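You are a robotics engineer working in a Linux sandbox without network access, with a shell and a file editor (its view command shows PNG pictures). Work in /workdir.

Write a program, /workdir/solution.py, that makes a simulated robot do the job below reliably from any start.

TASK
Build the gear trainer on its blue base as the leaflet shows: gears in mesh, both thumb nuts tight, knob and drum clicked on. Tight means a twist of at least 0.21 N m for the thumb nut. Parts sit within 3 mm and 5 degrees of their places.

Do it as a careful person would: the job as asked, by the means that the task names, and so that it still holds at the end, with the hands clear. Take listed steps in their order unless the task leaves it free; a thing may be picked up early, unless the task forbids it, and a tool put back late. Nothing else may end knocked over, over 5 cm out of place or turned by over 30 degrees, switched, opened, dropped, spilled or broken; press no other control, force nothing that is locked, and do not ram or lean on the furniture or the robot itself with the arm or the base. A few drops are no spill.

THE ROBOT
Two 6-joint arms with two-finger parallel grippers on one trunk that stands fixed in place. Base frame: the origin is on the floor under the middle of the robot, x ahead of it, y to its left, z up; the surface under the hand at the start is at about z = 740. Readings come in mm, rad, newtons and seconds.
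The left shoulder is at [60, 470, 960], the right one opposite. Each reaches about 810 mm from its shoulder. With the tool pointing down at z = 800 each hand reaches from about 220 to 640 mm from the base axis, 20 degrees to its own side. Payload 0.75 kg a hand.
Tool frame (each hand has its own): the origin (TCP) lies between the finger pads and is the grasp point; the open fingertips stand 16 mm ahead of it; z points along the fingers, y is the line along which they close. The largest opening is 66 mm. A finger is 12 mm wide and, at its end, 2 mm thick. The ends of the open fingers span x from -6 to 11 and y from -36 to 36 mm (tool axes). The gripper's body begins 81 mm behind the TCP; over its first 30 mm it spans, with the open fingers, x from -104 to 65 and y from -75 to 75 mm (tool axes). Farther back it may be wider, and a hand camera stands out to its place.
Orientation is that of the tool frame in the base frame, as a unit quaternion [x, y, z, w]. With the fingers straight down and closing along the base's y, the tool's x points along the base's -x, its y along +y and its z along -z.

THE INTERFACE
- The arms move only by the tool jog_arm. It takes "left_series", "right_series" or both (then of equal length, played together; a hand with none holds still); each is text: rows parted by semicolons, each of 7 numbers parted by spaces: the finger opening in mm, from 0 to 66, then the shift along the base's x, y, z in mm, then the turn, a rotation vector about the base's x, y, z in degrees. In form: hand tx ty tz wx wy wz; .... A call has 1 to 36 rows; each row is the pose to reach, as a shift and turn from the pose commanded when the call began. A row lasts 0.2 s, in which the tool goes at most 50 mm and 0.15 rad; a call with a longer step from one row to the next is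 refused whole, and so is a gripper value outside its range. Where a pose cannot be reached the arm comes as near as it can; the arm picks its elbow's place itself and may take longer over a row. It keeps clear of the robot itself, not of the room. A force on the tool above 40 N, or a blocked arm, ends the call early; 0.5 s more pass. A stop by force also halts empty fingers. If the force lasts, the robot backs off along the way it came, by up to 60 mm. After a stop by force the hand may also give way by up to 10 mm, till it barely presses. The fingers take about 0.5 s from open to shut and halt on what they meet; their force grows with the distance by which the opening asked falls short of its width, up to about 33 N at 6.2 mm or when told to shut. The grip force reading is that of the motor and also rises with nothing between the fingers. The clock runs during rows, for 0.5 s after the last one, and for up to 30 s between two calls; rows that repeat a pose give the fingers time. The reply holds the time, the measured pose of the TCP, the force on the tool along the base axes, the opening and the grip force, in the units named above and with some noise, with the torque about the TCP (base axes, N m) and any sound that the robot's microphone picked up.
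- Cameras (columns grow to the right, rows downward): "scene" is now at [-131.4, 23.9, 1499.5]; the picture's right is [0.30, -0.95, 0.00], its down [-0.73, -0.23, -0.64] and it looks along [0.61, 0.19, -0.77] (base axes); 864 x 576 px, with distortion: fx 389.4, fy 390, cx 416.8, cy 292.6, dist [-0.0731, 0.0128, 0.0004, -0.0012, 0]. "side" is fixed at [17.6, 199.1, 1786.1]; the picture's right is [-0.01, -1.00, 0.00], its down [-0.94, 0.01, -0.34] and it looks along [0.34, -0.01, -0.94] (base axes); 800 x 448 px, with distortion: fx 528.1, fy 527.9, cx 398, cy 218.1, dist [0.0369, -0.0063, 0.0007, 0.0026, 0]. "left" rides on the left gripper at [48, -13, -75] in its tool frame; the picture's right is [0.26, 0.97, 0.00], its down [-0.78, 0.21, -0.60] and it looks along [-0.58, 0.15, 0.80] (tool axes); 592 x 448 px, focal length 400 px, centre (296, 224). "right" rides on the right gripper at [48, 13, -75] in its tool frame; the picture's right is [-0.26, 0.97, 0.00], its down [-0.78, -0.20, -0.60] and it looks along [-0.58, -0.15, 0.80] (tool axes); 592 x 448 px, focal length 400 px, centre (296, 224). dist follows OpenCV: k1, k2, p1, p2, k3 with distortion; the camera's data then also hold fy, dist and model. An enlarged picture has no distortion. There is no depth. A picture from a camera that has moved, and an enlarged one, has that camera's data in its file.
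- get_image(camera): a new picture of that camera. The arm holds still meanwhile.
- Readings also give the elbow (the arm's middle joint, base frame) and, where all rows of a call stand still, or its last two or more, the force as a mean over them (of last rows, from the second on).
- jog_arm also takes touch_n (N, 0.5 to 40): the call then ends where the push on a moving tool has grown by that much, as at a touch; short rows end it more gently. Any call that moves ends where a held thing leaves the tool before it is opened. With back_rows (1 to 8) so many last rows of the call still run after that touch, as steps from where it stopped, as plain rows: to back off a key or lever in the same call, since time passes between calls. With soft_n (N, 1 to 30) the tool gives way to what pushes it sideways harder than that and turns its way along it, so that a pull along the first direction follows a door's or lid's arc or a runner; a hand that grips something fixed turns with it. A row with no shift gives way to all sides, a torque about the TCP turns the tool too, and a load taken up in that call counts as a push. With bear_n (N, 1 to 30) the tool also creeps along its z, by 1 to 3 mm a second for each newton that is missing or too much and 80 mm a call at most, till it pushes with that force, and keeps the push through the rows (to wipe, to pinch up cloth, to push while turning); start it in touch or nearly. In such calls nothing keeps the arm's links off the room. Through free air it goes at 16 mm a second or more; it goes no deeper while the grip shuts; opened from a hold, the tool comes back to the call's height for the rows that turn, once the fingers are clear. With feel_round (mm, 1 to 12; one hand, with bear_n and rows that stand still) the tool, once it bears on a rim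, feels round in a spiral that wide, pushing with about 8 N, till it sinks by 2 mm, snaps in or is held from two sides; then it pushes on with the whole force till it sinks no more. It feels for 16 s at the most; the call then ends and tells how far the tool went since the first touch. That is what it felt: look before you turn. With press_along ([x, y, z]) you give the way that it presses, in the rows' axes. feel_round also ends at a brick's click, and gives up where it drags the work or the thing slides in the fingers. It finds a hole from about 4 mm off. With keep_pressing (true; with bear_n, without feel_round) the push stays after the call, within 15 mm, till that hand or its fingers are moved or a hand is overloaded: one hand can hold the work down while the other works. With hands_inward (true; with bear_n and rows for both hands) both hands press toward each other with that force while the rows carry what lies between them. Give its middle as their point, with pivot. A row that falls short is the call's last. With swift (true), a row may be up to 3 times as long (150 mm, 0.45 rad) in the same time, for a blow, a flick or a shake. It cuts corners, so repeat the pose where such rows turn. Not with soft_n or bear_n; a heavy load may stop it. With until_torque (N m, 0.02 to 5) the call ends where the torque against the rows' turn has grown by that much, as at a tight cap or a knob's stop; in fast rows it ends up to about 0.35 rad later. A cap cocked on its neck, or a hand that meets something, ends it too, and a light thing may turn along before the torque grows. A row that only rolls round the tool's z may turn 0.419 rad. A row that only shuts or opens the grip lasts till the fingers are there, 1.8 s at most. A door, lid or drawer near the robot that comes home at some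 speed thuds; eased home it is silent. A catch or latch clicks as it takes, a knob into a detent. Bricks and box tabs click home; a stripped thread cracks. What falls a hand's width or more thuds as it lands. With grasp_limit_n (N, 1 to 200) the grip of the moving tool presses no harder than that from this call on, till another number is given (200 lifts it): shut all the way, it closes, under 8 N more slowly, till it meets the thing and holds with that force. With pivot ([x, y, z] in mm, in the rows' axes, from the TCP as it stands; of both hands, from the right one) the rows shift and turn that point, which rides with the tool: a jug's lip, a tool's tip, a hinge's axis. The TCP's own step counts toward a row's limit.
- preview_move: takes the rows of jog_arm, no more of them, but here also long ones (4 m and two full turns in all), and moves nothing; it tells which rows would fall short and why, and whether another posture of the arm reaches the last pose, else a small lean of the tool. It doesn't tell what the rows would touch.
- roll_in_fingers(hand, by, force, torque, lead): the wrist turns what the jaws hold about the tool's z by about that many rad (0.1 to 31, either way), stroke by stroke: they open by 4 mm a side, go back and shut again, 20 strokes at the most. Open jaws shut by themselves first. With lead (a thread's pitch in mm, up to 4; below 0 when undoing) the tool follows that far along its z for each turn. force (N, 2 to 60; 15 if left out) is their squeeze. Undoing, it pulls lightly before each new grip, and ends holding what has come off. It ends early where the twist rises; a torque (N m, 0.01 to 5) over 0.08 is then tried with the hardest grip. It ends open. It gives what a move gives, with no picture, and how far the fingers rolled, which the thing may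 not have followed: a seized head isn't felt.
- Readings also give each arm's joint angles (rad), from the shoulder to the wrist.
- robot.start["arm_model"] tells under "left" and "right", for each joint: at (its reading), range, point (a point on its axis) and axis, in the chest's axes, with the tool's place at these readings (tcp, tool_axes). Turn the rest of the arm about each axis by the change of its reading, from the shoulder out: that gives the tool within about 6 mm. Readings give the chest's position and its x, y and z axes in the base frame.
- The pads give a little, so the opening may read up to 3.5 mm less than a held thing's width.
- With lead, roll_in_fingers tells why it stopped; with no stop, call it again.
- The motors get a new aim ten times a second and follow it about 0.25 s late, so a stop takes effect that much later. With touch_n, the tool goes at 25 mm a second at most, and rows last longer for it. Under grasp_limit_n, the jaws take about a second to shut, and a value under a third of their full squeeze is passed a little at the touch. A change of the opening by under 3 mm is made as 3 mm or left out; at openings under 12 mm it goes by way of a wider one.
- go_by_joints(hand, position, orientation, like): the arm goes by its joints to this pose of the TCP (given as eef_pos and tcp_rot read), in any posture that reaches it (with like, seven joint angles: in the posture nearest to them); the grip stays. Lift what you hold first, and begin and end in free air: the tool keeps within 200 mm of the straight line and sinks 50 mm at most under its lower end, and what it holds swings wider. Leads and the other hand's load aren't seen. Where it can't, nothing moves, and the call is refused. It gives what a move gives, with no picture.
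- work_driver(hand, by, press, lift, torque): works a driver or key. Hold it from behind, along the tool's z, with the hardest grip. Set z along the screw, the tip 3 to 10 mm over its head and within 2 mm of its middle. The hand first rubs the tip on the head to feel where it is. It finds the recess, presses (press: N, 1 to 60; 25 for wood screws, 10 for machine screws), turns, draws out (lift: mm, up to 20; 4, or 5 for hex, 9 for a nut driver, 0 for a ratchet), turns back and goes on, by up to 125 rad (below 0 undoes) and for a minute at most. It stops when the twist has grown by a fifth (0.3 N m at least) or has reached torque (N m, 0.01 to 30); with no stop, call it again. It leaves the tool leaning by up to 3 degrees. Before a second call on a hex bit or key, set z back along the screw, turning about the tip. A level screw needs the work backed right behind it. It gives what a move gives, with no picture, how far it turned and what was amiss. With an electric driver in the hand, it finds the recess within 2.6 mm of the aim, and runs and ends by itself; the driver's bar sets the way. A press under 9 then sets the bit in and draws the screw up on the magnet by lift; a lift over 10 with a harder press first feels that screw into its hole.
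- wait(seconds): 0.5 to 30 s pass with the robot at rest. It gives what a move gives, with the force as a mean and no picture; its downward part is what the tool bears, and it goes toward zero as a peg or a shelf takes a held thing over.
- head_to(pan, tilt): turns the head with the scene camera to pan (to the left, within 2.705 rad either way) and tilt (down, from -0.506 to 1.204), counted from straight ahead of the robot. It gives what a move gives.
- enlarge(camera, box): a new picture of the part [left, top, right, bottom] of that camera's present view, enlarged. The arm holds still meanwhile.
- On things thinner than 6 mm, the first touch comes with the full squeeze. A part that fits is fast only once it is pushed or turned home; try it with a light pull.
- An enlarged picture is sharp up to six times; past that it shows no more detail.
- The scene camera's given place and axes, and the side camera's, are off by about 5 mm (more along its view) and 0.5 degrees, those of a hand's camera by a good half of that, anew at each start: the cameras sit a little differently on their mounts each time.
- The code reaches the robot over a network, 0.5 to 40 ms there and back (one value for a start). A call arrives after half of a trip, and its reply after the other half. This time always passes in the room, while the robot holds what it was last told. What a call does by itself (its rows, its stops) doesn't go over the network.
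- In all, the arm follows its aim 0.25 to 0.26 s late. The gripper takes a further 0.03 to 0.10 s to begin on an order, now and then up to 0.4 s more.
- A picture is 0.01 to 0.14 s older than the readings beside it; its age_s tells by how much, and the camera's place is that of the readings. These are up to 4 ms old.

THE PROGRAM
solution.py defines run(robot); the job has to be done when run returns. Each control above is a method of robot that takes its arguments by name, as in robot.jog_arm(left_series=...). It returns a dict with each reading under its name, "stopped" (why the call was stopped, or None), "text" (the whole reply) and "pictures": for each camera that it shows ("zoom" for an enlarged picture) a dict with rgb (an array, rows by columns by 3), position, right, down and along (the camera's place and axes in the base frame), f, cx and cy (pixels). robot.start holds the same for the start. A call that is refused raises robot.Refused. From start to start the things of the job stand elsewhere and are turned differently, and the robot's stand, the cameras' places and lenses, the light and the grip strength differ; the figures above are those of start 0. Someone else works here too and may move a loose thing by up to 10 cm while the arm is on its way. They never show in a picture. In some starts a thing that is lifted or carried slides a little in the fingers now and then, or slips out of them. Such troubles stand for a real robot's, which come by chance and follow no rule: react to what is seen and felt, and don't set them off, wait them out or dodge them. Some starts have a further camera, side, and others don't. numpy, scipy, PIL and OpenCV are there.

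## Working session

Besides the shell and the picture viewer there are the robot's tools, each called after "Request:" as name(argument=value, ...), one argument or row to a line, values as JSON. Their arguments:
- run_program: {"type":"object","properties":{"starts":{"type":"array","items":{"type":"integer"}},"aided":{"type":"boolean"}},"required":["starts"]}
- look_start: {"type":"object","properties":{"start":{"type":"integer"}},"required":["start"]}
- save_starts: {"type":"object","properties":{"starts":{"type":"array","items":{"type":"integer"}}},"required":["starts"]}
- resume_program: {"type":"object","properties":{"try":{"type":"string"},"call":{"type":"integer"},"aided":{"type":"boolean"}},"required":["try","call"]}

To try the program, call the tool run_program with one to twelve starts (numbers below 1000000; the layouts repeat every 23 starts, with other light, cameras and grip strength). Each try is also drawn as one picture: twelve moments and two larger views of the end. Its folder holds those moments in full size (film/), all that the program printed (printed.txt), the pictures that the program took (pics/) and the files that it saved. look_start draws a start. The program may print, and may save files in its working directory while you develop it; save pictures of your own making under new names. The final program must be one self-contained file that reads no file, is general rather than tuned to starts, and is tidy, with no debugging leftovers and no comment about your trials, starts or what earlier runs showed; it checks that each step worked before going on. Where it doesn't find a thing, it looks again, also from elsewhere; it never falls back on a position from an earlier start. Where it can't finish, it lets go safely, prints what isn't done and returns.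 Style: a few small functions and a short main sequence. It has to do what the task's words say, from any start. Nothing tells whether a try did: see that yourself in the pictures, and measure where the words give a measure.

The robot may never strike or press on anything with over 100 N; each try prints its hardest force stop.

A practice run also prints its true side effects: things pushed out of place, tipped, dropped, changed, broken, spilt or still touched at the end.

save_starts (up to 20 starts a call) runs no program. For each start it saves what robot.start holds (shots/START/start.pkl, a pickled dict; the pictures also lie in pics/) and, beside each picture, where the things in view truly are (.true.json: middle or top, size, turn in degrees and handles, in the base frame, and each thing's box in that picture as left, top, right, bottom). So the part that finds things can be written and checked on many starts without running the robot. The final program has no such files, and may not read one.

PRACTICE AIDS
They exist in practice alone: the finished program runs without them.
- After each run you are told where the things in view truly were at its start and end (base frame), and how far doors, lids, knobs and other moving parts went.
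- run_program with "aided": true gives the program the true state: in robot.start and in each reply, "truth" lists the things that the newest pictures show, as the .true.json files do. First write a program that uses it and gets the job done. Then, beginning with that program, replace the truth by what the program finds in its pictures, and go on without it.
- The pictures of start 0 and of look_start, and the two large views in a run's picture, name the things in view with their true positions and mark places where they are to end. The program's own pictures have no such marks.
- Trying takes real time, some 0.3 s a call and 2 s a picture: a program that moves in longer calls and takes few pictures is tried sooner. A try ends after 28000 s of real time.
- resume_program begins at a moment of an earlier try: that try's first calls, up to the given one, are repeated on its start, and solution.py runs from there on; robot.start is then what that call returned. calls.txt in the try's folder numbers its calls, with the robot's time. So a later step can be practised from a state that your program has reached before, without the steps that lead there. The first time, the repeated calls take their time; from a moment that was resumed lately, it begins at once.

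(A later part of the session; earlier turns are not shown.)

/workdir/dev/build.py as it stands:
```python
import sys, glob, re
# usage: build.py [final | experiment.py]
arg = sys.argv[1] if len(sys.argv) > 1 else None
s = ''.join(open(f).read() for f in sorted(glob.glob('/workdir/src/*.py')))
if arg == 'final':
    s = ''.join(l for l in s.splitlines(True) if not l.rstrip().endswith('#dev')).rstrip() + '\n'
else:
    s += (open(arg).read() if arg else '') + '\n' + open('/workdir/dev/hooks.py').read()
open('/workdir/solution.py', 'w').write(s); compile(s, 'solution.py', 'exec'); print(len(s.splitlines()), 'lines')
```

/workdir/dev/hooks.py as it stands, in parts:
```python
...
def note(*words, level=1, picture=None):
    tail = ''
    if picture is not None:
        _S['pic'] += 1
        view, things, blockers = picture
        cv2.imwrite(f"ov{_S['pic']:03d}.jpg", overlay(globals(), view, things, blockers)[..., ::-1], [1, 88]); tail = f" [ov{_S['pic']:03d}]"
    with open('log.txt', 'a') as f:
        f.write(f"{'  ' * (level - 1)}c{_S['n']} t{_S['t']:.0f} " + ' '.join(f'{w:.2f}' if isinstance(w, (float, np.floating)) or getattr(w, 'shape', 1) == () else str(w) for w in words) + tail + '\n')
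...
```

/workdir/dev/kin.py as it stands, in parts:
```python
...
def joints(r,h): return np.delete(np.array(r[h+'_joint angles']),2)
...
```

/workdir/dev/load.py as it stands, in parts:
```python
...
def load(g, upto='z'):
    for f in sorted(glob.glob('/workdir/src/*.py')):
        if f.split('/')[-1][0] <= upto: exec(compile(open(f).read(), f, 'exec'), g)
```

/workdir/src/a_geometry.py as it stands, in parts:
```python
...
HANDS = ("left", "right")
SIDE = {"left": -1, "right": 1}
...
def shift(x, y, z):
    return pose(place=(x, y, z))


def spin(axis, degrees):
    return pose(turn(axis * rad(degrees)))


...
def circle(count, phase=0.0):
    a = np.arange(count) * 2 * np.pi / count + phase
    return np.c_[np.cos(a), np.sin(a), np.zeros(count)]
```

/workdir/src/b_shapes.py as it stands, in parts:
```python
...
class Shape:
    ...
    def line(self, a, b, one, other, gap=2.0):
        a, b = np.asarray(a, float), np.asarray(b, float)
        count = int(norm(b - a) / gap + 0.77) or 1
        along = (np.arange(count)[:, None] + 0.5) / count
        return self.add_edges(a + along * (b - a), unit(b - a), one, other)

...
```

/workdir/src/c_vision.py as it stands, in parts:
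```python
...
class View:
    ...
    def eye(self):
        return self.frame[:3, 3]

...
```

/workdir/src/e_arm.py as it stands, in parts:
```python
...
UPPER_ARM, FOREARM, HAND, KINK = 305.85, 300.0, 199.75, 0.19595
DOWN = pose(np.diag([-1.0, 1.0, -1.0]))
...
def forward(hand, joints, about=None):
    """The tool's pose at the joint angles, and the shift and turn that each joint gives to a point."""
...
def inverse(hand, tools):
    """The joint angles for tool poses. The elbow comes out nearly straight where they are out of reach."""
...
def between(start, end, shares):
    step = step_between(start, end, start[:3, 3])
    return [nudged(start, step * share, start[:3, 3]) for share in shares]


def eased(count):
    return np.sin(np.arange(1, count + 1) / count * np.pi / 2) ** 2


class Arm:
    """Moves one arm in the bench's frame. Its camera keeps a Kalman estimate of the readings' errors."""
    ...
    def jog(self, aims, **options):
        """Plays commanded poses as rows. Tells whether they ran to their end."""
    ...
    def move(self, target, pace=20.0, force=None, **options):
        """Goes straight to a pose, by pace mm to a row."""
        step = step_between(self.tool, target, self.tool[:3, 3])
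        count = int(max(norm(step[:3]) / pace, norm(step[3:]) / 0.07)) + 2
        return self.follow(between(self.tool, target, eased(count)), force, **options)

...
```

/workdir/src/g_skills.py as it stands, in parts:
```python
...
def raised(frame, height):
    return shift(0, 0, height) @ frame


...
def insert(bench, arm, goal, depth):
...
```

```bash
cd /workdir && grep -v ' move ' runs/014_start0/log.txt | tail -n 12 | cut -c1-200; grep -v ' move ' runs/014_start2/log.txt | grep -E 'calib|mount|STEP|seated|TEXT|rolled|CRASH|Fail|push|END|gripped' | cut -c1-330; grep -c . runs/014_start2/log.txt;  tail -n 16 runs/014_start2/log.txt | cut -c1-200
```

```text
c36 t78 CRASH Traceback (most recent call last):
  File "solution.py", line 1306, in run
    try: _run(Counting(robot))
         ~~~~^^^^^^^^^^^^^^^^^
  File "solution.py", line 1253, in run
    pick(bench, thing, leg)
    ~~~~^^^^^^^^^^^^^^^^^^^
  File "solution.py", line 1175, in pick
    raise Failed(f"the {thing.shape.name} isn't where it was")
<run_path>.Failed: the bush isn't where it was

c36 t78 END real 52.49
c15 t23 mount right 0.87 [-1.6 -3.4  2.5]
c20 t38 calibrated right [-0.4 -0.  -0.1 -0.5 -0.2  0.4] [ 6.1 -0.1 -2.3  0.1 -0.  -0.1] sd [0.5 0.6 0.7 0.3 0.7 0.6 4.  3.3 5.5 0.4 0.4 0.4 0.1 0.1 0.1]
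c25 t54 mount left 0.90 [ 0.7 -2.6 -2.6]
c31 t70 calibrated left [ 0.1  0.2 -0.1 -0.2 -0.2 -0.3] [12.5 -2.3 -0.5  0.1 -0.1 -0.1] sd [0.6 0.6 0.7 0.2 0.8 0.6 3.9 3.7 5.8 0.4 0.4 0.4 0.1 0.1 0.1]
c31 t70 STEP bush 0 [551.4  39.8 750.9] left 2.17 1.00 pitch -20.00
c40 t86 gripped bush gap 24.60 force 32.60 in tool [ 8.7 -0.1 26.7] planned [ 9.8 -0.  26.6]
c51 t100 seated? [ 0.2 -0.1  1.  -0.1 -0.2 -0.1]
c55 t105 STEP bush 48 [429.5 196.7 750.9] left 0.02 1.00 pitch 0.00
c63 t118 gripped bush gap 24.90 force 33.50 in tool [ 4.7 -0.7 27.4] planned [ 3.4 -0.  26.5]
c73 t131 seated? [ 2.  -0.5  2.5 -0.2  0.1  0.1]
c77 t136 STEP bush -48 [368.4 -40.7 750.9] left 0.64 1.00 pitch -10.00
c85 t148 gripped bush gap 24.30 force 32.40 in tool [ 6.5  0.2 27.6] planned [ 6.7 -0.  27. ]
c96 t161 seated? [ 0.1  0.2  0.7 -0.3 -0.2 -0.1]
c100 t166 STEP white gear 0 [597.  174.7 770. ] left 0.51 1.00 pitch -10.00
c108 t180 gripped white gear gap 11.10 force 33.60 in tool [ 9.1  0.2 64.1] planned [14.1 -0.  69. ]
c119 t194 seated? [-0.6  0.9  0.7  0.2  0.   0.3]
c123 t199 STEP red gear 48 [698.8 290.5 762.5] left 2.58 1.00 pitch -20.00
c131 t213 gripped red gear gap 18.90 force 33.10 in tool [26.4 -0.1 58.9] planned [18.3 -0.  49.9]
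c140 t225 seated? [ 5.  -1.7  6.4 -1.2  1.1  3.4]
c144 t230 STEP green gear -48 [506.4 434.1 778.5] left 0.80 1.00 pitch -10.00
c152 t245 gripped green gear gap 11.10 force 33.30 in tool [14.3 -0.3 81.2] planned [16.3 -0.  81.8]
c163 t261 seated? [ 0.2  0.4  0.9  1.1  1.  -1.1]
c167 t266 STEP pillar 104 [516.1 -58.6 761.5] right 10.85 0.00 pitch -10.00
c178 t293 gripped pillar gap 18.60 force 32.90 in tool [ 7.3 -0.2 40.4] planned [ 9.2 -0.  41.4]
c189 t307 seated? [ 2.3  2.4 -1.1  0.3 -0.2 -0.2]
c192 t312 STEP pillar 104 [305.  -16.8 761.5] left 0.00 1.00 pitch 0.00
c203 t339 gripped pillar gap 18.60 force 33.00 in tool [ 2.5 -0.5 39.9] planned [ 3.4 -0.  41.2]
c213 t356 seated? [ 0.4  0.2 -0.2 -0.4 -0.5 -0.3]
c217 t361 STEP pillar -104 [566.1 -72.5 761.4] right 2.03 1.00 pitch -20.00
c228 t386 gripped pillar gap 18.90 force 33.30 in tool [16.   1.2 42.7] planned [14.8 -0.  40.5]
c239 t404 seated? [ 0.6 -0.1 -0.5 -1.4  0.4  0.8]
c243 t409 STEP bridge 0 [307.7 113.3 749.5] left 0.60 1.00 pitch 0.00
c254 t434 gripped bridge gap 35.40 force 33.40 in tool [ 5.9 -0.5 18.5] planned [ 3.4 -0.  18.2]
c264 t449 seated? [ 0.4 -0.2  0.3  0.1  0.1  0. ]
c268 t454 STEP bush 0 [497.6 236.7 750.9] left 0.21 1.00 pitch -10.00
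c276 t467 gripped bush gap 24.90 force 33.60 in tool [ 9.4  0.6 27.1] planned [ 6.7 -0.  27. ]
c287 t483 seated? [ 0.3  0.5  0.4 -0.1  0.1  0.4]
c291 t488 STEP bush 48 [300.1 267.8 750.9] left 0.41 1.00 pitch 10.00
c299 t501 gripped bush gap 24.00 force 33.10 in tool [-2.6 -1.3 26.4] planned [ 0.1 -0.  27. ]
c311 t518 seated? [-0.1  0.3  0.8  0.  -0.  -0.1]
c315 t523 STEP bush -48 [272.  413.8 750.9] left 1.62 1.00 pitch 20.00
c324 t539 gripped bush gap 24.30 force 33.30 in tool [-0.7 -0.  27. ] planned [-3.  -0.  26.6]
c337 t561 seated? [ 0.9 -0.5  1.3  0.4 -0.2  0.3]
c341 t566 STEP thumb nut 104 [ 472.3 -106.   746.6] right 10.05 0.00 pitch 0.00
c353 t597 gripped thumb nut gap 26.70 force 32.30 in tool [ 5.2  0.  21.8] planned [ 3.4 -0.  20.2]
c364 t610 seated? [ 0.8  1.9 -1.2  0.7 -0.3  0. ]
c367 t616 STEP thumb nut 104 [305.  -16.8 746.6] left 0.00 1.00 pitch 0.00
c378 t642 gripped thumb nut gap 26.70 force 33.50 in tool [-1.6 -0.2 17.8] planned [ 3.4 -0.  20.2]
c389 t657 seated? [ 0.4 -0.1 -4.   1.1  1.1  0.1]
c391 t720 TEXT fingers rolled: 6.126
c391 t720 TEXT strokes: 7
c391 t720 rolled [461.  160.5 832.3] None ['stopped', 'text', 'time', 'chest position', 'chest axes', 'head pan, tilt', 'fingers rolled', 'strokes', 'pictures']
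c393 t768 TEXT fingers rolled: 2.81
c393 t768 TEXT strokes: 6
c393 t768 TEXT stopped: the arm has no room for the strokes
c393 t768 rolled [461.6 160.5 831.8] the arm has no room for the strokes ['stopped', 'text', 'time', 'chest position', 'chest axes', 'head pan, tilt', 'fingers rolled', 'strokes', 'pictures']
c398 t773 STEP thumb nut -104 [ 307.7 -266.5  746.6] right 2.00 1.00 pitch 0.00
c410 t802 gripped thumb nut gap 26.70 force 33.50 in tool [ 3.4 -0.  20.4] planned [ 3.4 -0.  20.2]
c422 t819 seated? [-0.7 -0.5 -1.6  0.1  1.   0. ]
c424 t908 TEXT fingers rolled: 2.758
c424 t908 TEXT strokes: 6
c424 t908 TEXT stopped: the twist at the wrist rose to the torque asked for
c424 t908 rolled [457.5 -47.2 807.1] the twist at the wrist rose to the torque asked for ['stopped', 'text', 'time', 'chest position', 'chest axes', 'head pan, tilt', 'fingers rolled', 'strokes', 'pictures']
c429 t913 STEP knob 48 [ 305.7 -104.3  748.5] left 1.45 1.00 pitch -10.00
c436 t935 CRASH Traceback (most recent call last):
    raise Failed(f"the {thing.shape.name} isn't where it was")
<run_path>.Failed: the knob isn't where it was
c436 t935 END real 809.99
549
  c433 t932 move left free miss [-10.5   2.1 -16.4   0.4   0.4  -0.1] q [-14.3   4.9 -64.   -2.   49.8 -11.9] hd [ 1  1  1  1 -1 -1] F [ 1.2 -1.8  3.2] gap 60.30 
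c434 t932 sight left knob span 20 rough 0.69 score 0.40 off [ 2.1 -1.7 -0.  -0.  -0.   0. ] [ov172]
  c435 t935 move left free miss [ -1.6   6.2 -13.    0.8  -0.   -0.2] q [ -0.3   5.1 -53.2   5.7  34.8   1.5] hd [-1  1  1 -1 -1 -1] F [ 0.5 -1.8  3.5] gap 60.30 
c436 t935 sight left knob span 5 rough 0.63 score 0.35 off [-0.9  0.7 -0.4  0.   0.   0. ] [ov173]
c436 t935 CRASH Traceback (most recent call last):
  File "solution.py", line 1306, in run
    try: _run(Counting(robot))
         ~~~~^^^^^^^^^^^^^^^^^
  File "solution.py", line 1253, in run
    pick(bench, thing, leg)
    ~~~~^^^^^^^^^^^^^^^^^^^
  File "solution.py", line 1175, in pick
    raise Failed(f"the {thing.shape.name} isn't where it was")
<run_path>.Failed: the knob isn't where it was

c436 t935 END real 809.99
```

View /workdir/runs/014_start2/film.png

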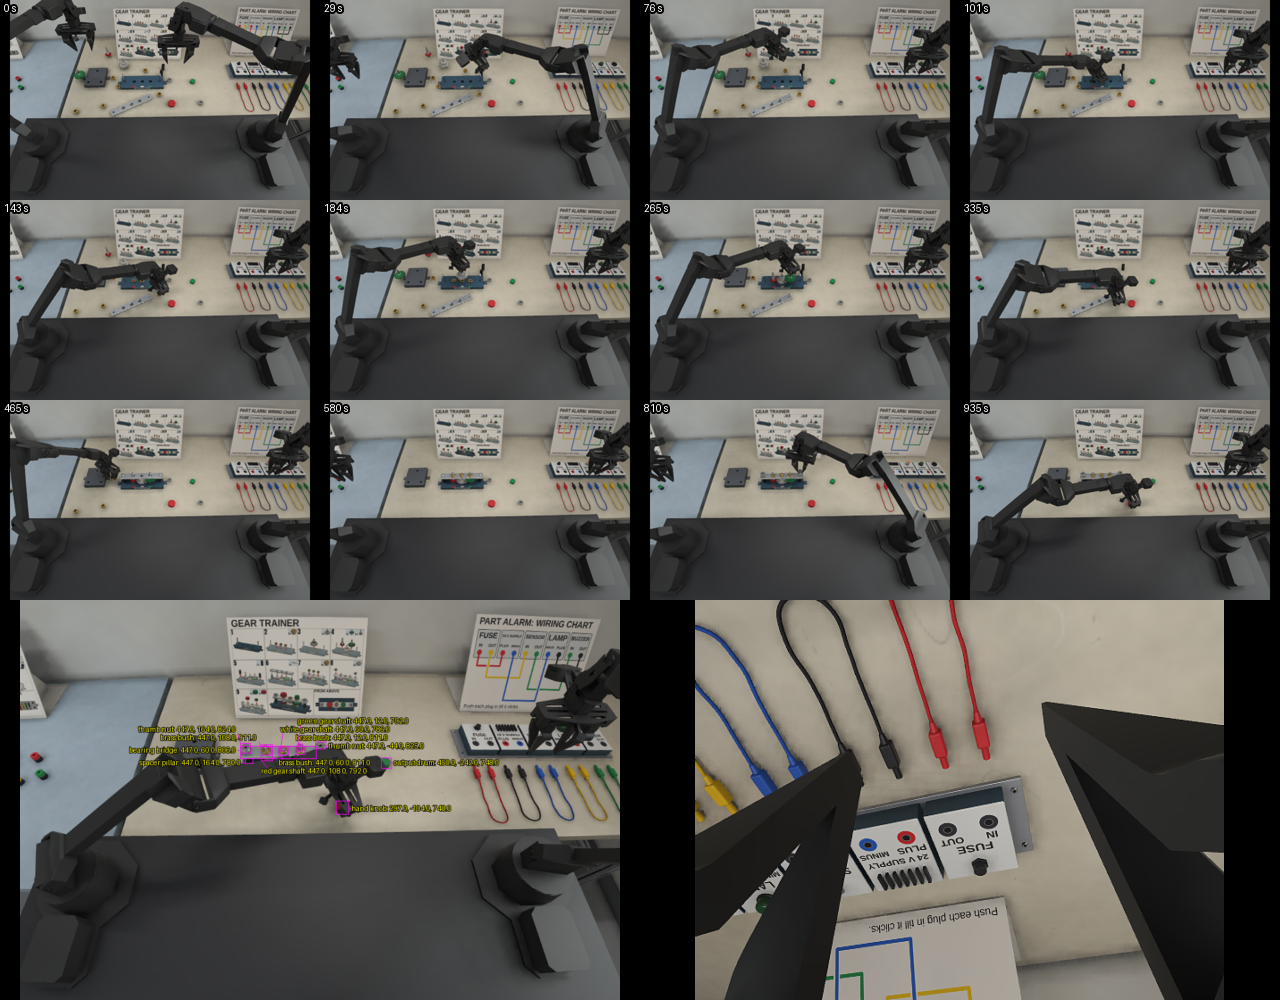

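```bash
cd /workdir && awk '/STEP white/,/STEP green/' runs/014_start2/log.txt | cut -c1-190; cat > dev/moves.py <<'EOF'
import pickle,sys,glob,numpy as np
def loadmoves(d):
    R=[]
    with open(d+'/moves.pkl','rb') as f:
        while True:
            try: R.append(pickle.load(f))
            except EOFError: return R
EOF
python - <<'EOF'
import sys; sys.path.insert(0,'/workdir/dev')
from moves import *
import cv2
R=loadmoves('/workdir/runs/014_start2')[:230]
img=np.full((1200,1400,3),255,np.uint8)
for j in range(6):
    cv2.line(img,(0,j*200+100),(1400,j*200+100),(200,200,200))
    for v in (-20,-10,10,20): cv2.line(img,(0,int(j*200+100-v*(2.2 if j==1 else 4))),(1400,int(j*200+100-v*(2.2 if j==1 else 4))),(235,235,235))
    i=0
    for r in R:
        h,before,goal,aim,got,hd,free=r[:7]
        if h!='left' or not free: continue
        i+=1; e=(aim-got)[j]*1000; mv=abs(got-before)[j]*1000
        cv2.circle(img,(i*9,int(j*200+100-e*(2.2 if j==1 else 4))),2 if mv<1 else 3 if mv<20 else 5,(0,0,255) if hd[j]>0 else (255,0,0),-1 if mv>1 else 1)
cv2.imwrite('/tmp/a.png',img)
EOF
```

```text
c100 t166 STEP white gear 0 [597.  174.7 770. ] left 0.51 1.00 pitch -10.00
  c101 t172 move left free miss [-1.2 -0.6 -1.6  0.1  0.3 -0.2] q [-1.5 -2.6  0.1 -1.7 -3.8  3. ] hd [-1  1 -1 -1  1  1] F [-7.6  4.2 -0.2] gap 30.30 
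c102 t172 sight left white gear span 20 rough 0.28 score 0.55 off [ 0.9  1.4 -0.   0.   0.  -0.2] [ov043]
  c103 t175 move left free miss [-1.2  1.6 -4.8  0.4  0.4 -0. ] q [ 0.6 -4.7 -6.1  2.3  2.2  0.5] hd [-1  1  1 -1 -1 -1] F [ 3.4 -2.1  2.7] gap 30.30 
c104 t175 sight left white gear span 5 rough 0.22 score 0.45 off [ 0.1  0.4 -0.2  0.   0.   0.1] [ov044]
  c105 t177 move left free miss [-1.  -0.1  0.2 -0.1 -0.   0.1] q [-0.6  5.2 -9.5 -1.3  5.3 -1.4] hd [-1  1  1  1 -1 -1] F [ 1.4 -0.9  4.2] gap 30.30 
  c106 t178 move left free miss [ 2.5 -1.4  2.5 -0.2 -0.6 -0. ] q [-0.3 -0.9  9.   1.2  2.4 -0. ] hd [-1  1 -1 -1 -1 -1] F [-3.6  2.1  3. ] gap 30.30 
  c107 t179 move left free miss [-3.1  1.6 -5.7  0.2  0.5 -0.2] q [  0.5   0.6 -19.6  -2.6   9.7   4.3] hd [-1  1  1  1 -1 -1] F [ 4.2 -3.7  2.1] gap 30.30 
c108 t180 gripped white gear gap 11.10 force 33.60 in tool [ 9.1  0.2 64.1] planned [14.1 -0.  69. ]
  c109 t184 move left free miss [-0.1 -0.3  3.7 -0.2  0.2  0.1] q [ 1.2  5.   3.8 -5.3 -7.5  1. ] hd [ 1 -1  1  1 -1 -1] F [ 8.  -7.5 -3.8] gap 11.10 
c110 t184 sight left base span 2.52 rough 0.40 score 0.77 off [-0.1  0.1  0.1  0.1  0.  -0.1] [ov045]
c110 t184 load left white gear score 0.54 off (tool) [ 0.2 -0.1  2.   0.   0.7  0. ] [ov046]
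  c111 t186 move left free miss [ 1.6  0.4 -0.7  0.5  0.1 -0.2] q [  1.1  -8.9  15.1   5.  -13.7   3. ] hd [ 1  1  1 -1 -1  1] F [-0.4  1.2  2.3] gap 11.10 
c112 t186 sight left base span 1.81 rough 0.40 score 0.75 off [ 0.2 -0.1  0.   0.  -0.   0. ] [ov047]
c112 t186 load left white gear score 0.55 off (tool) [-0.1  0.   0.5  0.2  0.3  0. ] [ov048]
  c113 t187 move left free miss [ 0.6 -0.4  2.1 -0.4 -0.2  0.2] q [ 1.   5.3 -3.7 -2.5  5.9 -1.2] hd [ 1 -1  1  1 -1  1] F [ 13.2 -12.6  -4.7] gap 11.10 
  c114 t188 move left free miss [ 1.  -1.1  1.7 -0.1 -0.2 -0. ] q [-0.4 -0.5  6.3  1.1 -1.8 -0.5] hd [ 1  1 -1 -1  1 -1] F [-5.1  4.8  0.7] gap 11.10 
  c115 t190 move left free miss [-1.1  0.4 -2.2  0.   0.1 -0.2] q [-0.4 -0.5 -6.9 -1.8  5.8  3.7] hd [ 1  1  1  1 -1 -1] F [ 1.3 -0.8  2.8] gap 11.10 
  c116 t191 move left [0. 0. 0.] miss [ 0.   0.2  0.6  0.1 -0.1  0.4] q [ -1.2   0.6   1.    4.9  -2.7 -11. ] hd [ 1  1 -1 -1 -1  1] F [-8.6  9.   0.9] gap 11.10 
c116 t191 insert aim 12.50 at [ 0.1  0.4 13.1  0.1 -0.1  0.4] F [-8.6  9.   0.9]
  c117 t192 move left [0. 0. 0.] miss [-1.   0.8 -1.6  0.3 -0.   0.3] q [ -2.2  -0.4  -4.6   6.2   1.3 -10.7] hd [-1  1  1  1 -1 -1] F [ 0.5 -0.3  2.7] gap 11.10 
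c117 t192 insert aim 9 at [-1.   1.2  7.4  0.3 -0.   0.3] F [ 0.5 -0.3  2.7]
  c118 t194 move left [0. 0. 0.] miss [-0.6  0.4  3.6  0.1 -0.2  0.6] q [ -2.2   8.4  -3.2   6.4  -4.5 -15.3] hd [-1  1  1  1 -1 -1] F [-2.3  3.7  7.7] gap 11.10 
c118 t194 insert aim -3 at [-0.4  0.5  0.6  0.1 -0.2  0.6] F [-2.3  3.7  7.7]
c119 t194 sight left base span 2.06 rough 0.41 score 0.74 off [ 0.1 -0.3 -0.1 -0.1  0.   0. ] [ov049]
c119 t194 load left white gear score 0.58 off (tool) [ 0.1 -0.  -0.   0.1  0.2  0.2] [ov050]
c119 t194 seated? [-0.6  0.9  0.7  0.2  0.   0.3]
  c120 t195 move left [0. 0. 0.] miss [ 0.   0.1 -0.  -0.1  0.1  0.2] q [ 0.7  0.7 -1.5 -1.9  1.5 -2.9] hd [-1  1  1  1 -1 -1] F [ 3.2 -1.1  6. ] gap 11.10 
  c122 t199 move left free miss [ 1.4 -1.6  3.7  0.   0.1  0. ] q [  0.1  -3.7  20.1  -0.6 -18.3  -0.1] hd [-1 -1 -1  1  1 -1] F [ 1.7 -1.6 -5.8] gap 20.10 
c123 t199 sight left base span 1.99 rough 0.41 score 0.81 off [-0.2  0.1 -0.   0.   0.  -0.1] [ov051]
c123 t199 sight left white gear span 10.37 rough 0.28 score 0.54 off [-0.3  0.7  0.9  0.2  0.2  0.5] [ov052]
c123 t199 STEP red gear 48 [698.8 290.5 762.5] left 2.58 1.00 pitch -20.00
  c124 t204 move left free miss [-0.7 -0.4 -5.2 -0.2  0.2  0.2] q [  0.2  -3.5 -11.   -3.4  13.6  -3.3] hd [-1  1  1  1 -1  1] F [ 0.2 -0.3  3.6] gap 38.10 
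c125 t204 sight left red gear span 20 rough 0.42 score 0.62 off [-1.3  1.  -0.   0.1  0.  -0.3] [ov053]
  c126 t208 move left free miss [-0.4 -0.5 -0.3  0.3 -0.2 -0. ] q [-2.9  2.4 -6.   7.6  5.4 -4.5] hd [ 1  1  1  1 -1 -1] F [ 1.  -1.   2.9] gap 38.10 
c127 t208 sight left red gear span 5.07 rough 0.56 score 0.62 off [-0.1  0.3 -0.3  0.  -0.   0. ] [ov054]
  c128 t209 move left free miss [-1.6  0.3 -2.7  0.2  0.4 -0.1] q [-0.3 -2.5 -2.4  0.3 -2.9  0.9] hd [-1  1  1  1 -1 -1] F [-4.1  2.3  2.7] gap 38.10 
  c129 t210 move left free miss [-2.2  0.6 -6.3  0.1  0.3 -0.1] q [ -0.2  -2.7 -15.1   0.2  11.9   1.7] hd [-1  1  1  1 -1 -1] F [10.2 -2.9 -0.6] gap 38.10 
  c130 t211 move left free miss [ 3.6 -1.1 11.3 -0.3 -0.7  0.2] q [  0.2   7.4  21.4  -0.7 -16.1  -4.5] hd [-1 -1 -1  1  1  1] F [ 1.6 -0.7 -5.3] gap 38.10 
c131 t213 gripped red gear gap 18.90 force 33.10 in tool [26.4 -0.1 58.9] planned [18.3 -0.  49.9]
  c132 t218 move left free miss [-0.5  1.3  1.4 -0.   0.2  0.1] q [ 1.8  5.2 -3.1 -2.4 -4.1  0.5] hd [ 1 -1  1 -1 -1  1] F [10.1 -8.3 -5.6] gap 18.90 
c133 t218 sight left base span 2.62 rough 0.43 score 0.70 off [-0.3 -0.2  0.2 -0.   0.  -0. ] [ov055]
c133 t218 load left red gear score 0.66 off (tool) [ 0.3 -0.2  0.4  0.4  0.7 -0.6] [ov056]
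  c134 t219 move left free miss [-0.6 -0.  -0.   0.2 -0.3  0.1] q [ -3.4   1.8  -3.9  12.1   4.1 -12.6] hd [ 1  1  1 -1 -1  1] F [1.3 0.  2.8] gap 18.90 
c135 t219 sight left base span 2.00 rough 0.46 score 0.69 off [ 0.3  0.2  0.1 -0.  -0.   0.1] [ov057]
c135 t219 load left red gear score 0.69 off (tool) [-0.  -0.1  0.   0.2  0.1  0.2] [ov058]
  c136 t221 move left free miss [-0.2  0.3  0.5 -0.2  0.  -0.1] q [ 1.8  2.6 -3.7 -7.6  3.3  8.9] hd [-1  1  1  1 -1 -1] F [ 1.9 -1.6  3.7] gap 18.90 
  c137 t222 move left [0. 0. 0.] miss [-0.5  1.1 -1.5  0.1  0.1 -0.1] q [ 1.5 -0.8 -3.6 -2.9  1.6  4.5] hd [ 1  1  1 -1 -1  1] F [-1.1  1.5  1.5] gap 18.90 
c137 t222 insert aim 12.50 at [-0.6  1.2 11.   0.1  0.1 -0.1] F [-1.1  1.5  1.5]
  c138 t223 move left [0. 0. 0.] miss [ 1.  -0.9  1.8 -0.  -0.1 -0.2] q [ 0.2  0.1  6.9 -0.2 -5.9  3.5] hd [ 1  1 -1 -1 -1  1] F [-6.3  7.4  2.2] gap 18.90 
c138 t223 insert aim 9 at [ 1.1 -0.9 10.8 -0.  -0.1 -0.2] F [-6.3  7.4  2.2]
  c139 t225 move left [0. 0. 0.] miss [ 4.8  0.1 10.8 -1.1 -0.6  0.8] q [ 7.7 19.3  1.  -7.4  1.3 -1.9] hd [ 1  1  1  1 -1  1] F [-0.3  1.3 13.4] gap 18.90 
c139 t225 insert aim -3 at [ 5.5 -1.1  7.7 -1.1 -0.6  0.8] F [-0.3  1.3 13.4]
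c140 t225 sight left base span 1.96 rough 0.67 score 0.70 off [-0.1  0.2  0.2 -0.   0.   0. ] [ov059]
c140 t225 load left red gear score 0.36 off (tool) [ 0.1 -0.1  1.2  0.3  1.1 -3. ] [ov060]
c140 t225 seated? [ 5.  -1.7  6.4 -1.2  1.1  3.4]
  c141 t226 move left [0. 0. 0.] miss [ 0.3  0.3 -0.2 -0.1 -0.1  0.3] q [ 0.3  0.3 -1.9  2.1  3.6 -5.7] hd [ 1  1  1  1 -1  1] F [ 1.2 -0.6  4. ] gap 18.90 
  c143 t230 move left free miss [ 2.3 -1.4  3.  -0.2 -0.4  0.1] q [-0.2  0.4  8.2  5.  -0.3 -5.2] hd [ 1 -1 -1 -1  1  1] F [ 0.7 -1.  -8. ] gap 27.90 
c144 t230 sight left base span 1.93 rough 0.42 score 0.66 off [-0.  0.  0.  0. -0. -0.] [ov061]
c144 t230 sight left red gear span 10.39 rough 0.42 score 0.63 off [ 0.3  0.3  0.1 -0.1 -0.2 -2.6] [ov062]
c144 t230 STEP green gear -48 [506.4 434.1 778.5] left 0.80 1.00 pitch -10.00
```

View /tmp/a.png

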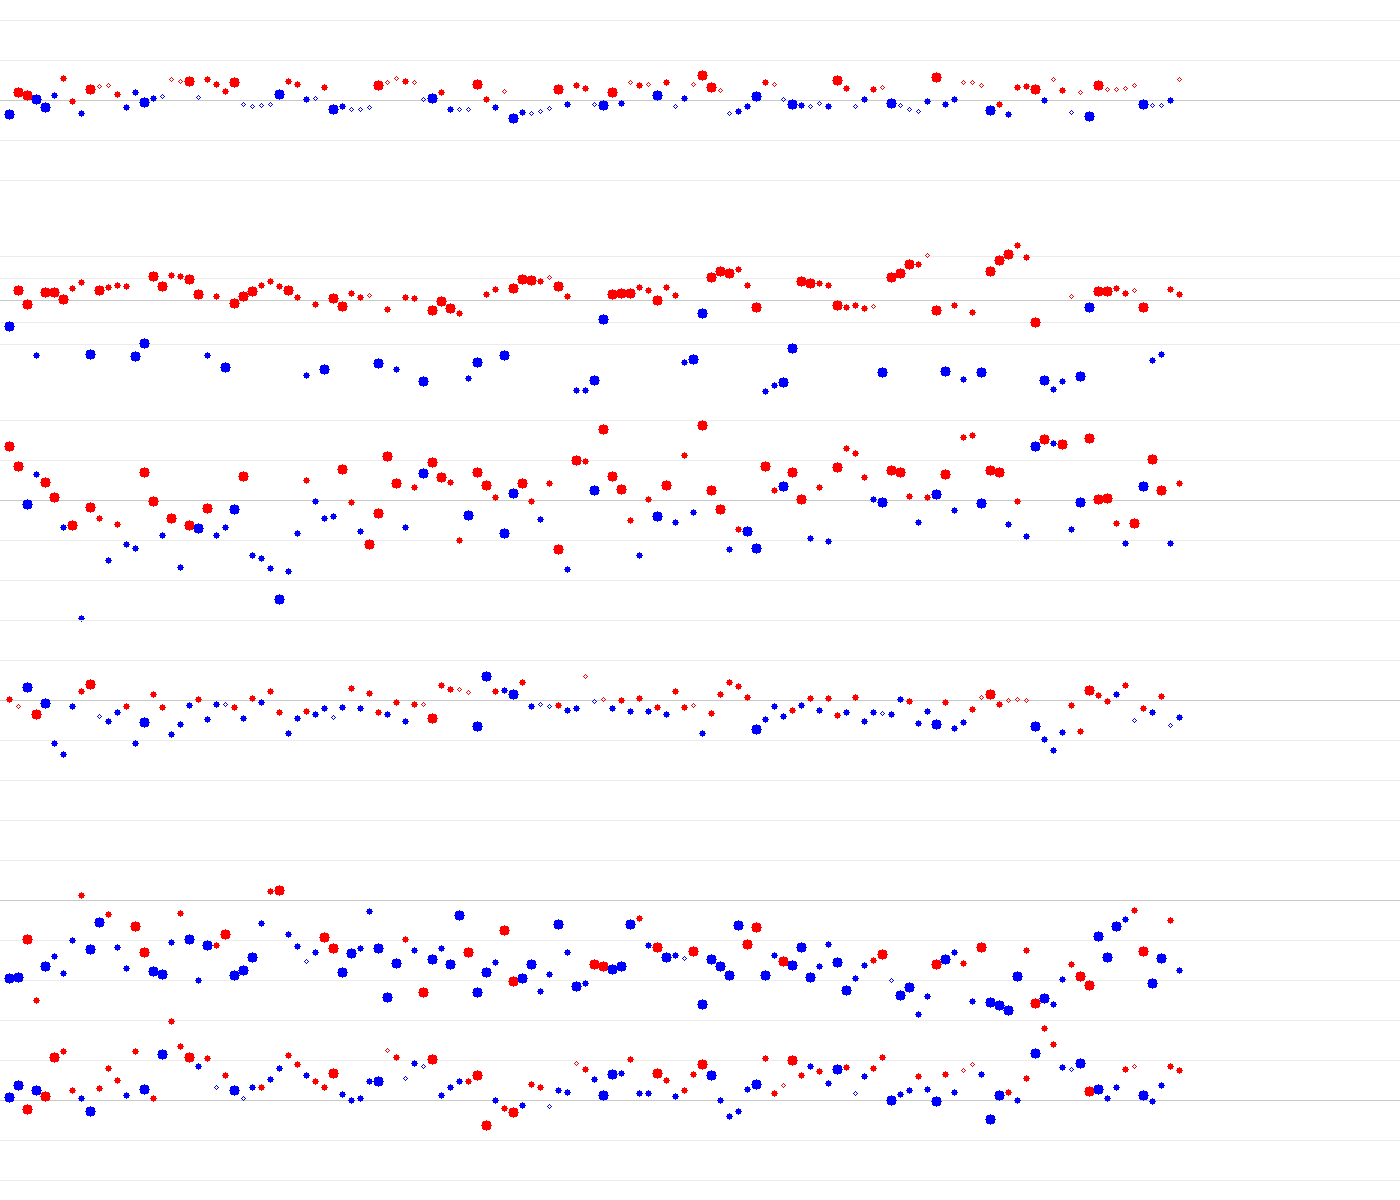

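```bash
cd /workdir && cat > /tmp/t2.py <<'EOF'
import sys; sys.path.insert(0,'/workdir/dev')
from moves import *; from load import *; load(globals(),'e')
np.set_printoptions(linewidth=200,suppress=True,precision=1)
R=loadmoves('/workdir/runs/014_start2')[:230]
rows=[]
for r in R:
    h,before,goal,aim,got,hd,free,F,T,ld,n=r
    if h!='left' or not free: continue
    tau=-forward(h,got)[1].T@np.r_[F,T*1000]/1000
    rows.append(np.r_[(aim-got)*1000,tau,hd,(got-before)*1000,got,n])
A=np.array(rows)
img=np.full((900,1350,3),255,np.uint8)
for j in range(6):
    x=A[:,j]; y=A[:,6+j]; print(j,'corr',np.corrcoef(x,y)[0,1].round(2),'slope Nm/rad',(np.polyfit(x,y,1)[0]*1000).round(0),'sd',x.std().round(1),y.std().round(2))
    for a in A:
        cv2.circle(img,(int(j%3*450+225+(a[j]-x.mean())/x.std()*70),int(j//3*450+225-(a[6+j]-y.mean())/y.std()*70)),2 if abs(a[18+j])<20 else 5,(0,0,255) if a[12+j]>0 else (255,0,0),-1)
cv2.imwrite('/tmp/a.png',img)
for a in A[40:75]: print('lead',a[[1,2,4]],'tau',np.round(a[[7,8,10]],2).tolist(),'hd',a[[13,14,16]],'moved',a[[19,20,22]],'bend',round(a[26]-.196,2),int(a[-1]))
EOF
python /tmp/t2.py
```

```text
0 corr 0.22 slope Nm/rad 28.0 sd 2.8 0.35
1 corr 0.53 slope Nm/rad 47.0 sd 17.0 1.51
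2 corr 0.56 slope Nm/rad 148.0 sd 9.0 2.39
3 corr 0.24 slope Nm/rad 8.0 sd 3.6 0.12
4 corr -0.16 slope Nm/rad -45.0 sd 6.4 1.81
5 corr 0.03 slope Nm/rad 0.0 sd 4.5 0.04
lead [  2.  -11.2  -2.8] tau [1.81, 1.93, 0.86] hd [ 1.  1. -1.] moved [-0.1 29.4 -9.5] bend 0.73 3
lead [-28.7  -3.5 -12.2] tau [-1.12, 1.82, 1.91] hd [-1.  1. -1.] moved [-211.4  235.3  -25.9] bend 0.96 17
lead [ -4.3  10.9 -24.4] tau [0.87, 0.1, -0.43] hd [ 1.  1. -1.] moved [ 19.1  22.4 -44.2] bend 0.98 5
lead [-31.4   4.1 -15.8] tau [-0.71, 3.78, 3.12] hd [-1.  1. -1.] moved [-14.   31.8 -39. ] bend 1.01 3
lead [ 1.2 -6.8 -9.8] tau [-0.62, -2.06, -1.5] hd [ 1. -1.  1.] moved [ 7.1 -8.7  5.1] bend 1.0 3
lead [  0.8   3.  -12.6] tau [1.5, 1.08, 0.13] hd [ 1.  1. -1.] moved [  1.5  14.1 -10.1] bend 1.02 3
lead [-36.9   6.5 -23.1] tau [-2.74, -0.89, 0.51] hd [-1. -1.  1.] moved [-32.9 -41.2  75.9] bend 0.99 6
lead [ -4.8   9.5 -14.9] tau [1.99, 1.11, 0.03] hd [ 1.  1. -1.] moved [  73.1 -199.9  -34.7] bend 0.79 21
lead [ -0.7   5.7 -12.2] tau [1.77, 1.07, 0.14] hd [ 1.  1. -1.] moved [ 213.4 -207.8   -8.7] bend 0.58 13
lead [ -3.8   4.5 -16.2] tau [0.72, -0.51, -0.95] hd [ 1.  1. -1.] moved [ 23.9   7.7 -22. ] bend 0.59 4
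lead [ -5.9 -10.2  -3.8] tau [1.15, 2.36, 1.66] hd [ 1.  1. -1.] moved [  7.6  15.  -24.5] bend 0.6 3
lead [-35.7  -3.8 -13.2] tau [-2.88, -1.18, 0.25] hd [-1. -1.  1.] moved [ -8.6 -36.1  26. ] bend 0.57 3
lead [-28.2   6.9 -23.1] tau [-1.81, 2.32, 1.85] hd [-1.  1. -1.] moved [-509.6  797.6 -283.8] bend 1.36 22
lead [  2.6   3.6 -18.1] tau [1.36, 0.99, 0.13] hd [ 1.  1. -1.] moved [ 19.7  26.1 -63. ] bend 1.39 5
lead [  4.9   0.7 -15.7] tau [2.02, 1.8, 0.46] hd [ 1.  1. -1.] moved [  5.1   4.8 -11.9] bend 1.39 3
lead [-25.2  -8.4  -7.7] tau [-3.94, -2.04, -0.16] hd [-1. -1.  1.] moved [-45.9 -24.4  61.9] bend 1.38 6
lead [  5.3   1.7 -20.5] tau [-0.64, -2.74, -1.4] hd [ 1. -1.  1.] moved [-345.7  249.7  325.7] bend 1.63 24
lead [  9.4   4.1 -19.6] tau [0.93, 0.56, -0.13] hd [ 1.  1. -1.] moved [ 160.    46.9 -202.8] bend 1.68 14
lead [  8.8  -0.3 -16.1] tau [0.98, 0.63, -0.1] hd [ 1.  1. -1.] moved [ 32.2   6.7 -38.9] bend 1.68 4
lead [  8.6  -4.8 -22.8] tau [-0.28, -2.27, -1.51] hd [ 1. -1. -1.] moved [ 10.8 -15.7  -3.2] bend 1.67 3
lead [ 10.3   4.2 -18.5] tau [1.68, 1.49, 0.2] hd [ 1.  1. -1.] moved [  0.3  19.5 -11.7] bend 1.69 3
lead [  5.9 -12.5  -6.1] tau [1.66, 0.97, 0.01] hd [ 1.  1. -1.] moved [  490.7 -1033.9   554.2] bend 0.65 34
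lead [  1.7 -17.4 -13. ] tau [-1.82, -4.19, -3.5] hd [ 1. -1. -1.] moved [ 12.7 -13.6  -7.4] bend 0.64 3
lead [-41.    9.9 -21.6] tau [0.06, 4.51, 4.32] hd [-1.  1. -1.] moved [-10.8  34.4 -31.6] bend 0.67 3
lead [-41.1   9.5 -20.9] tau [-1.39, 2.55, 3.13] hd [-1.  1. -1.] moved [ -4.8  11.  -10.8] bend 0.68 3
lead [-36.7   2.3 -16.1] tau [-3.17, -0.57, 1.12] hd [-1. -1.  1.] moved [-30.2 -46.1  65.5] bend 0.67 6
lead [ -8.7  17.6 -16.5] tau [0.37, 2.35, 1.4] hd [-1.  1.  1.] moved [-1295.8  1312.2   165.7] bend 1.98 37
lead [  2.3   6.  -17.3] tau [2.29, 1.59, 0.15] hd [ 1.  1. -1.] moved [ 1191.2 -1124.2   -36.4] bend 0.85 37
lead [  3.    2.6 -16.6] tau [1.43, 0.88, -0.03] hd [ 1.  1. -1.] moved [  73.6   82.7 -166.5] bend 0.94 13
lead [ 3.1 -5.1 -6.1] tau [1.73, 1.56, 0.42] hd [ 1.  1. -1.] moved [ 20.1  13.4 -41.2] bend 0.95 4
lead [  5.9 -13.9  -4.5] tau [-0.84, -3.57, -2.51] hd [ 1. -1.  1.] moved [  5.4 -14.7   6.3] bend 0.94 3
lead [  4.1   0.2 -11.4] tau [1.69, 1.35, 0.23] hd [ 1.  1. -1.] moved [ 5.7 10.  -8.3] bend 0.95 3
lead [ -0.   -4.1 -11.8] tau [-0.69, -2.9, -1.83] hd [ 1. -1.  1.] moved [-294.5  162.8  132.8] bend 1.11 23
lead [  5.8   3.7 -14.5] tau [2.27, 1.52, 0.04] hd [ 1.  1. -1.] moved [  4.2  43.4 -48.3] bend 1.15 5
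lead [  2.   -5.6 -13.9] tau [-1.11, -3.8, -2.6] hd [ 1. -1. -1.] moved [11.7 -8.3 -7.9] bend 1.14 3
```

View /tmp/a.png

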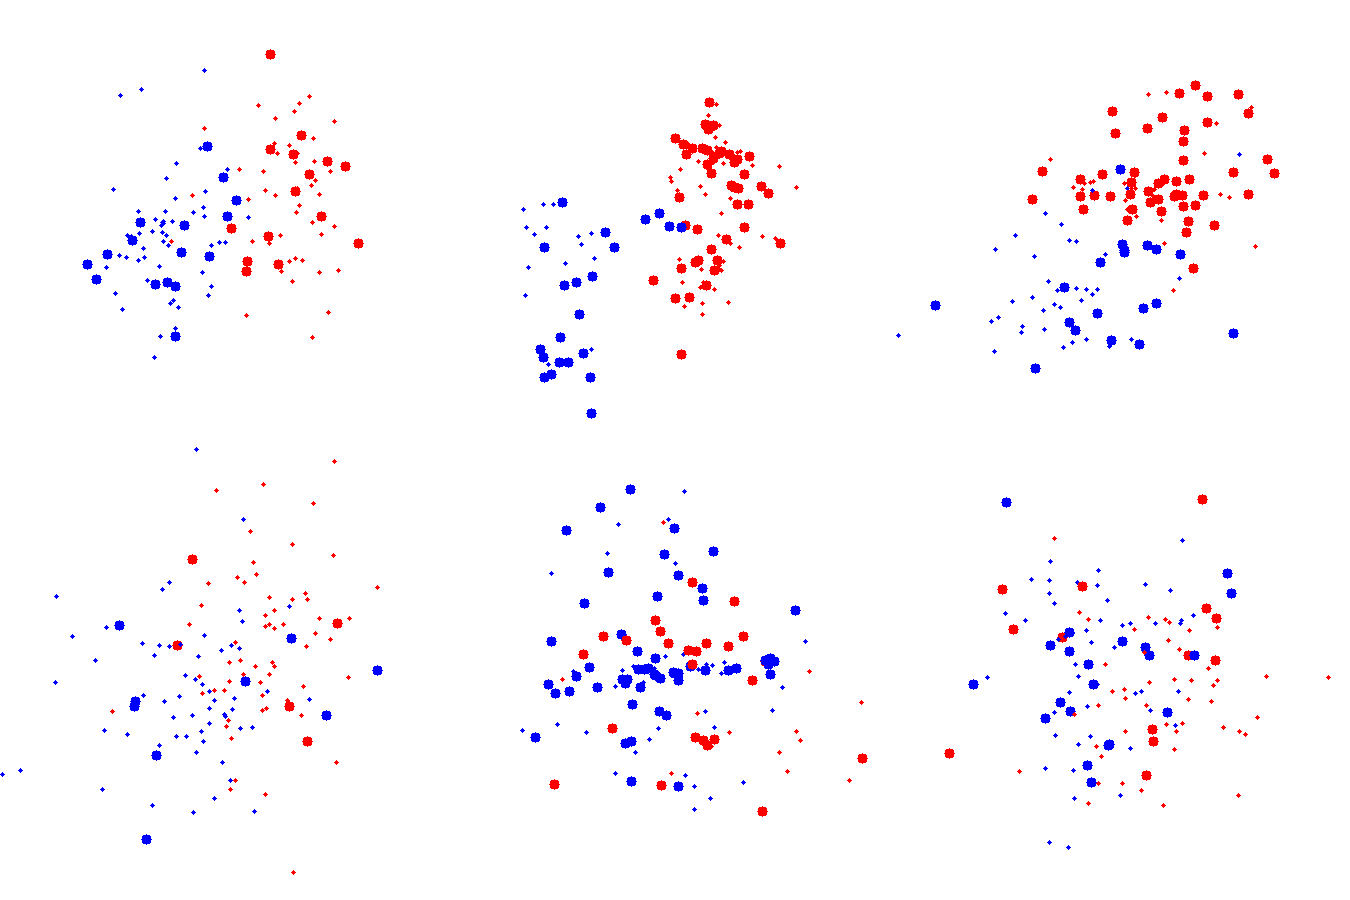

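```bash
cd /workdir && cat > exp/e2.py <<'EOF'
def run(robot):
    arms = [Arm(robot, h) for h in HANDS]
    for arm in arms[::-1]: arm.move(shift(300, -520 * SIDE[arm.hand], 1000) @ DOWN, 28)
    arm = arms[0]; h = 'left'
    def go(q, n, hold=1, lin=False):
        aims = between(arm.aim, forward(h, q)[0], np.arange(1, n + 1) / n if lin else eased(n))
        b = arm.joints; arm.jog(aims + aims[-1:] * hold)
        return (q - arm.joints) * 1000, (arm.joints - b) * 1000
    for place in ((560, 200, 860), (460, 150, 860)):
        T = shift(*place) @ spin(Z, -30) @ DOWN
        arm.move(raised(T, 30))
        for name, n, hold in (('fast', 2, 1), ('slow', 8, 1), ('fast-long', 2, 6)):
            for rep in range(3):
                go(inverse(h, raised(T, 45)), 5)
                out = []
                for z in (15, 5, 0, -2, -4):
                    lead, moved = go(inverse(h, raised(T, z)), n, hold); out.append(f'{lead[[1, 2, 4]]}')
                note(place, name, 'bend', arm.joints[2] - KINK, *out)
        # single joints
        q0 = inverse(h, T)
        for j in (1, 2, 4):
            for n in (1, 6):
                go(q0, 5); out = []
                for d in (40, 50, 60, 20, 10, 0, -10, 30, 35, 40):
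                    lead, moved = go(q0 + np.eye(6)[j] * d / 1000, n); out.append(f'{lead[[1, 2, 4]].round().astype(int)}')
                note(place, 'joint', j, 'rows', n, *out)
EOF
python dev/build.py exp/e2.py
```

```text
1288 lines
```

Request:
run_program(
  starts=[2],
)

```text
start 2: the program ran to its end; ended at 410 s after 244 calls; force stops 0; side effects: none; picture: runs/015_start2/film.png
truly, at the start (base frame, mm): brass bush middle [416.0, 200.0, 748.0], turned -61.0 degrees; brass bush middle [257.0, 416.0, 748.0], turned 90.0 degrees; brass bush middle [484.0, 241.0, 748.0], turned 59.0 degrees; brass bush middle [286.0, 270.0, 748.0], turned 35.0 degrees; brass bush middle [540.0, 44.0, 748.0], turned 55.0 degrees; brass bush middle [358.0, -38.0, 748.0], turned -80.0 degrees; red gear shaft middle [683.0, 296.0, 782.0], turned -129.0 degrees; white gear shaft middle [585.0, 180.0, 776.0], turned 15.0 degrees; green gear shaft middle [491.0, 439.0, 782.0], turned -29.0 degrees; bearing bridge middle [296.0, 116.0, 745.0], turned -64.0 degrees; spacer pillar middle [556.0, -68.0, 762.0], turned 38.0 degrees; spacer pillar middle [506.0, -55.0, 762.0], turned -77.0 degrees; thumb nut middle [300.0, -265.0, 747.0], turned 47.0 degrees; thumb nut middle [463.0, -103.0, 747.0], turned -4.0 degrees; hand knob middle [297.0, -104.0, 748.0], turned 37.0 degrees; output drum middle [450.0, -242.0, 748.0], turned 8.0 degrees
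truly, at the end (base frame, mm): brass bush middle [416.0, 200.0, 748.0], turned -61.0 degrees; brass bush middle [257.0, 416.0, 748.0], turned 90.0 degrees; brass bush middle [484.0, 241.0, 748.0], turned 59.0 degrees; brass bush middle [286.0, 270.0, 748.0], turned 35.0 degrees; brass bush middle [540.0, 44.0, 748.0], turned 55.0 degrees; brass bush middle [358.0, -38.0, 748.0], turned -80.0 degrees; red gear shaft middle [683.0, 296.0, 782.0], turned -129.0 degrees; white gear shaft middle [585.0, 180.0, 776.0], turned 15.0 degrees; green gear shaft middle [491.0, 439.0, 782.0], turned -29.0 degrees; bearing bridge middle [296.0, 116.0, 745.0], turned -64.0 degrees; spacer pillar middle [556.0, -68.0, 762.0], turned 38.0 degrees; spacer pillar middle [506.0, -55.0, 762.0], turned -77.0 degrees; thumb nut middle [300.0, -265.0, 747.0], turned 47.0 degrees; thumb nut middle [463.0, -103.0, 747.0], turned -4.0 degrees; hand knob middle [297.0, -104.0, 748.0], turned 37.0 degrees; output drum middle [450.0, -242.0, 748.0], turned 8.0 degrees
```

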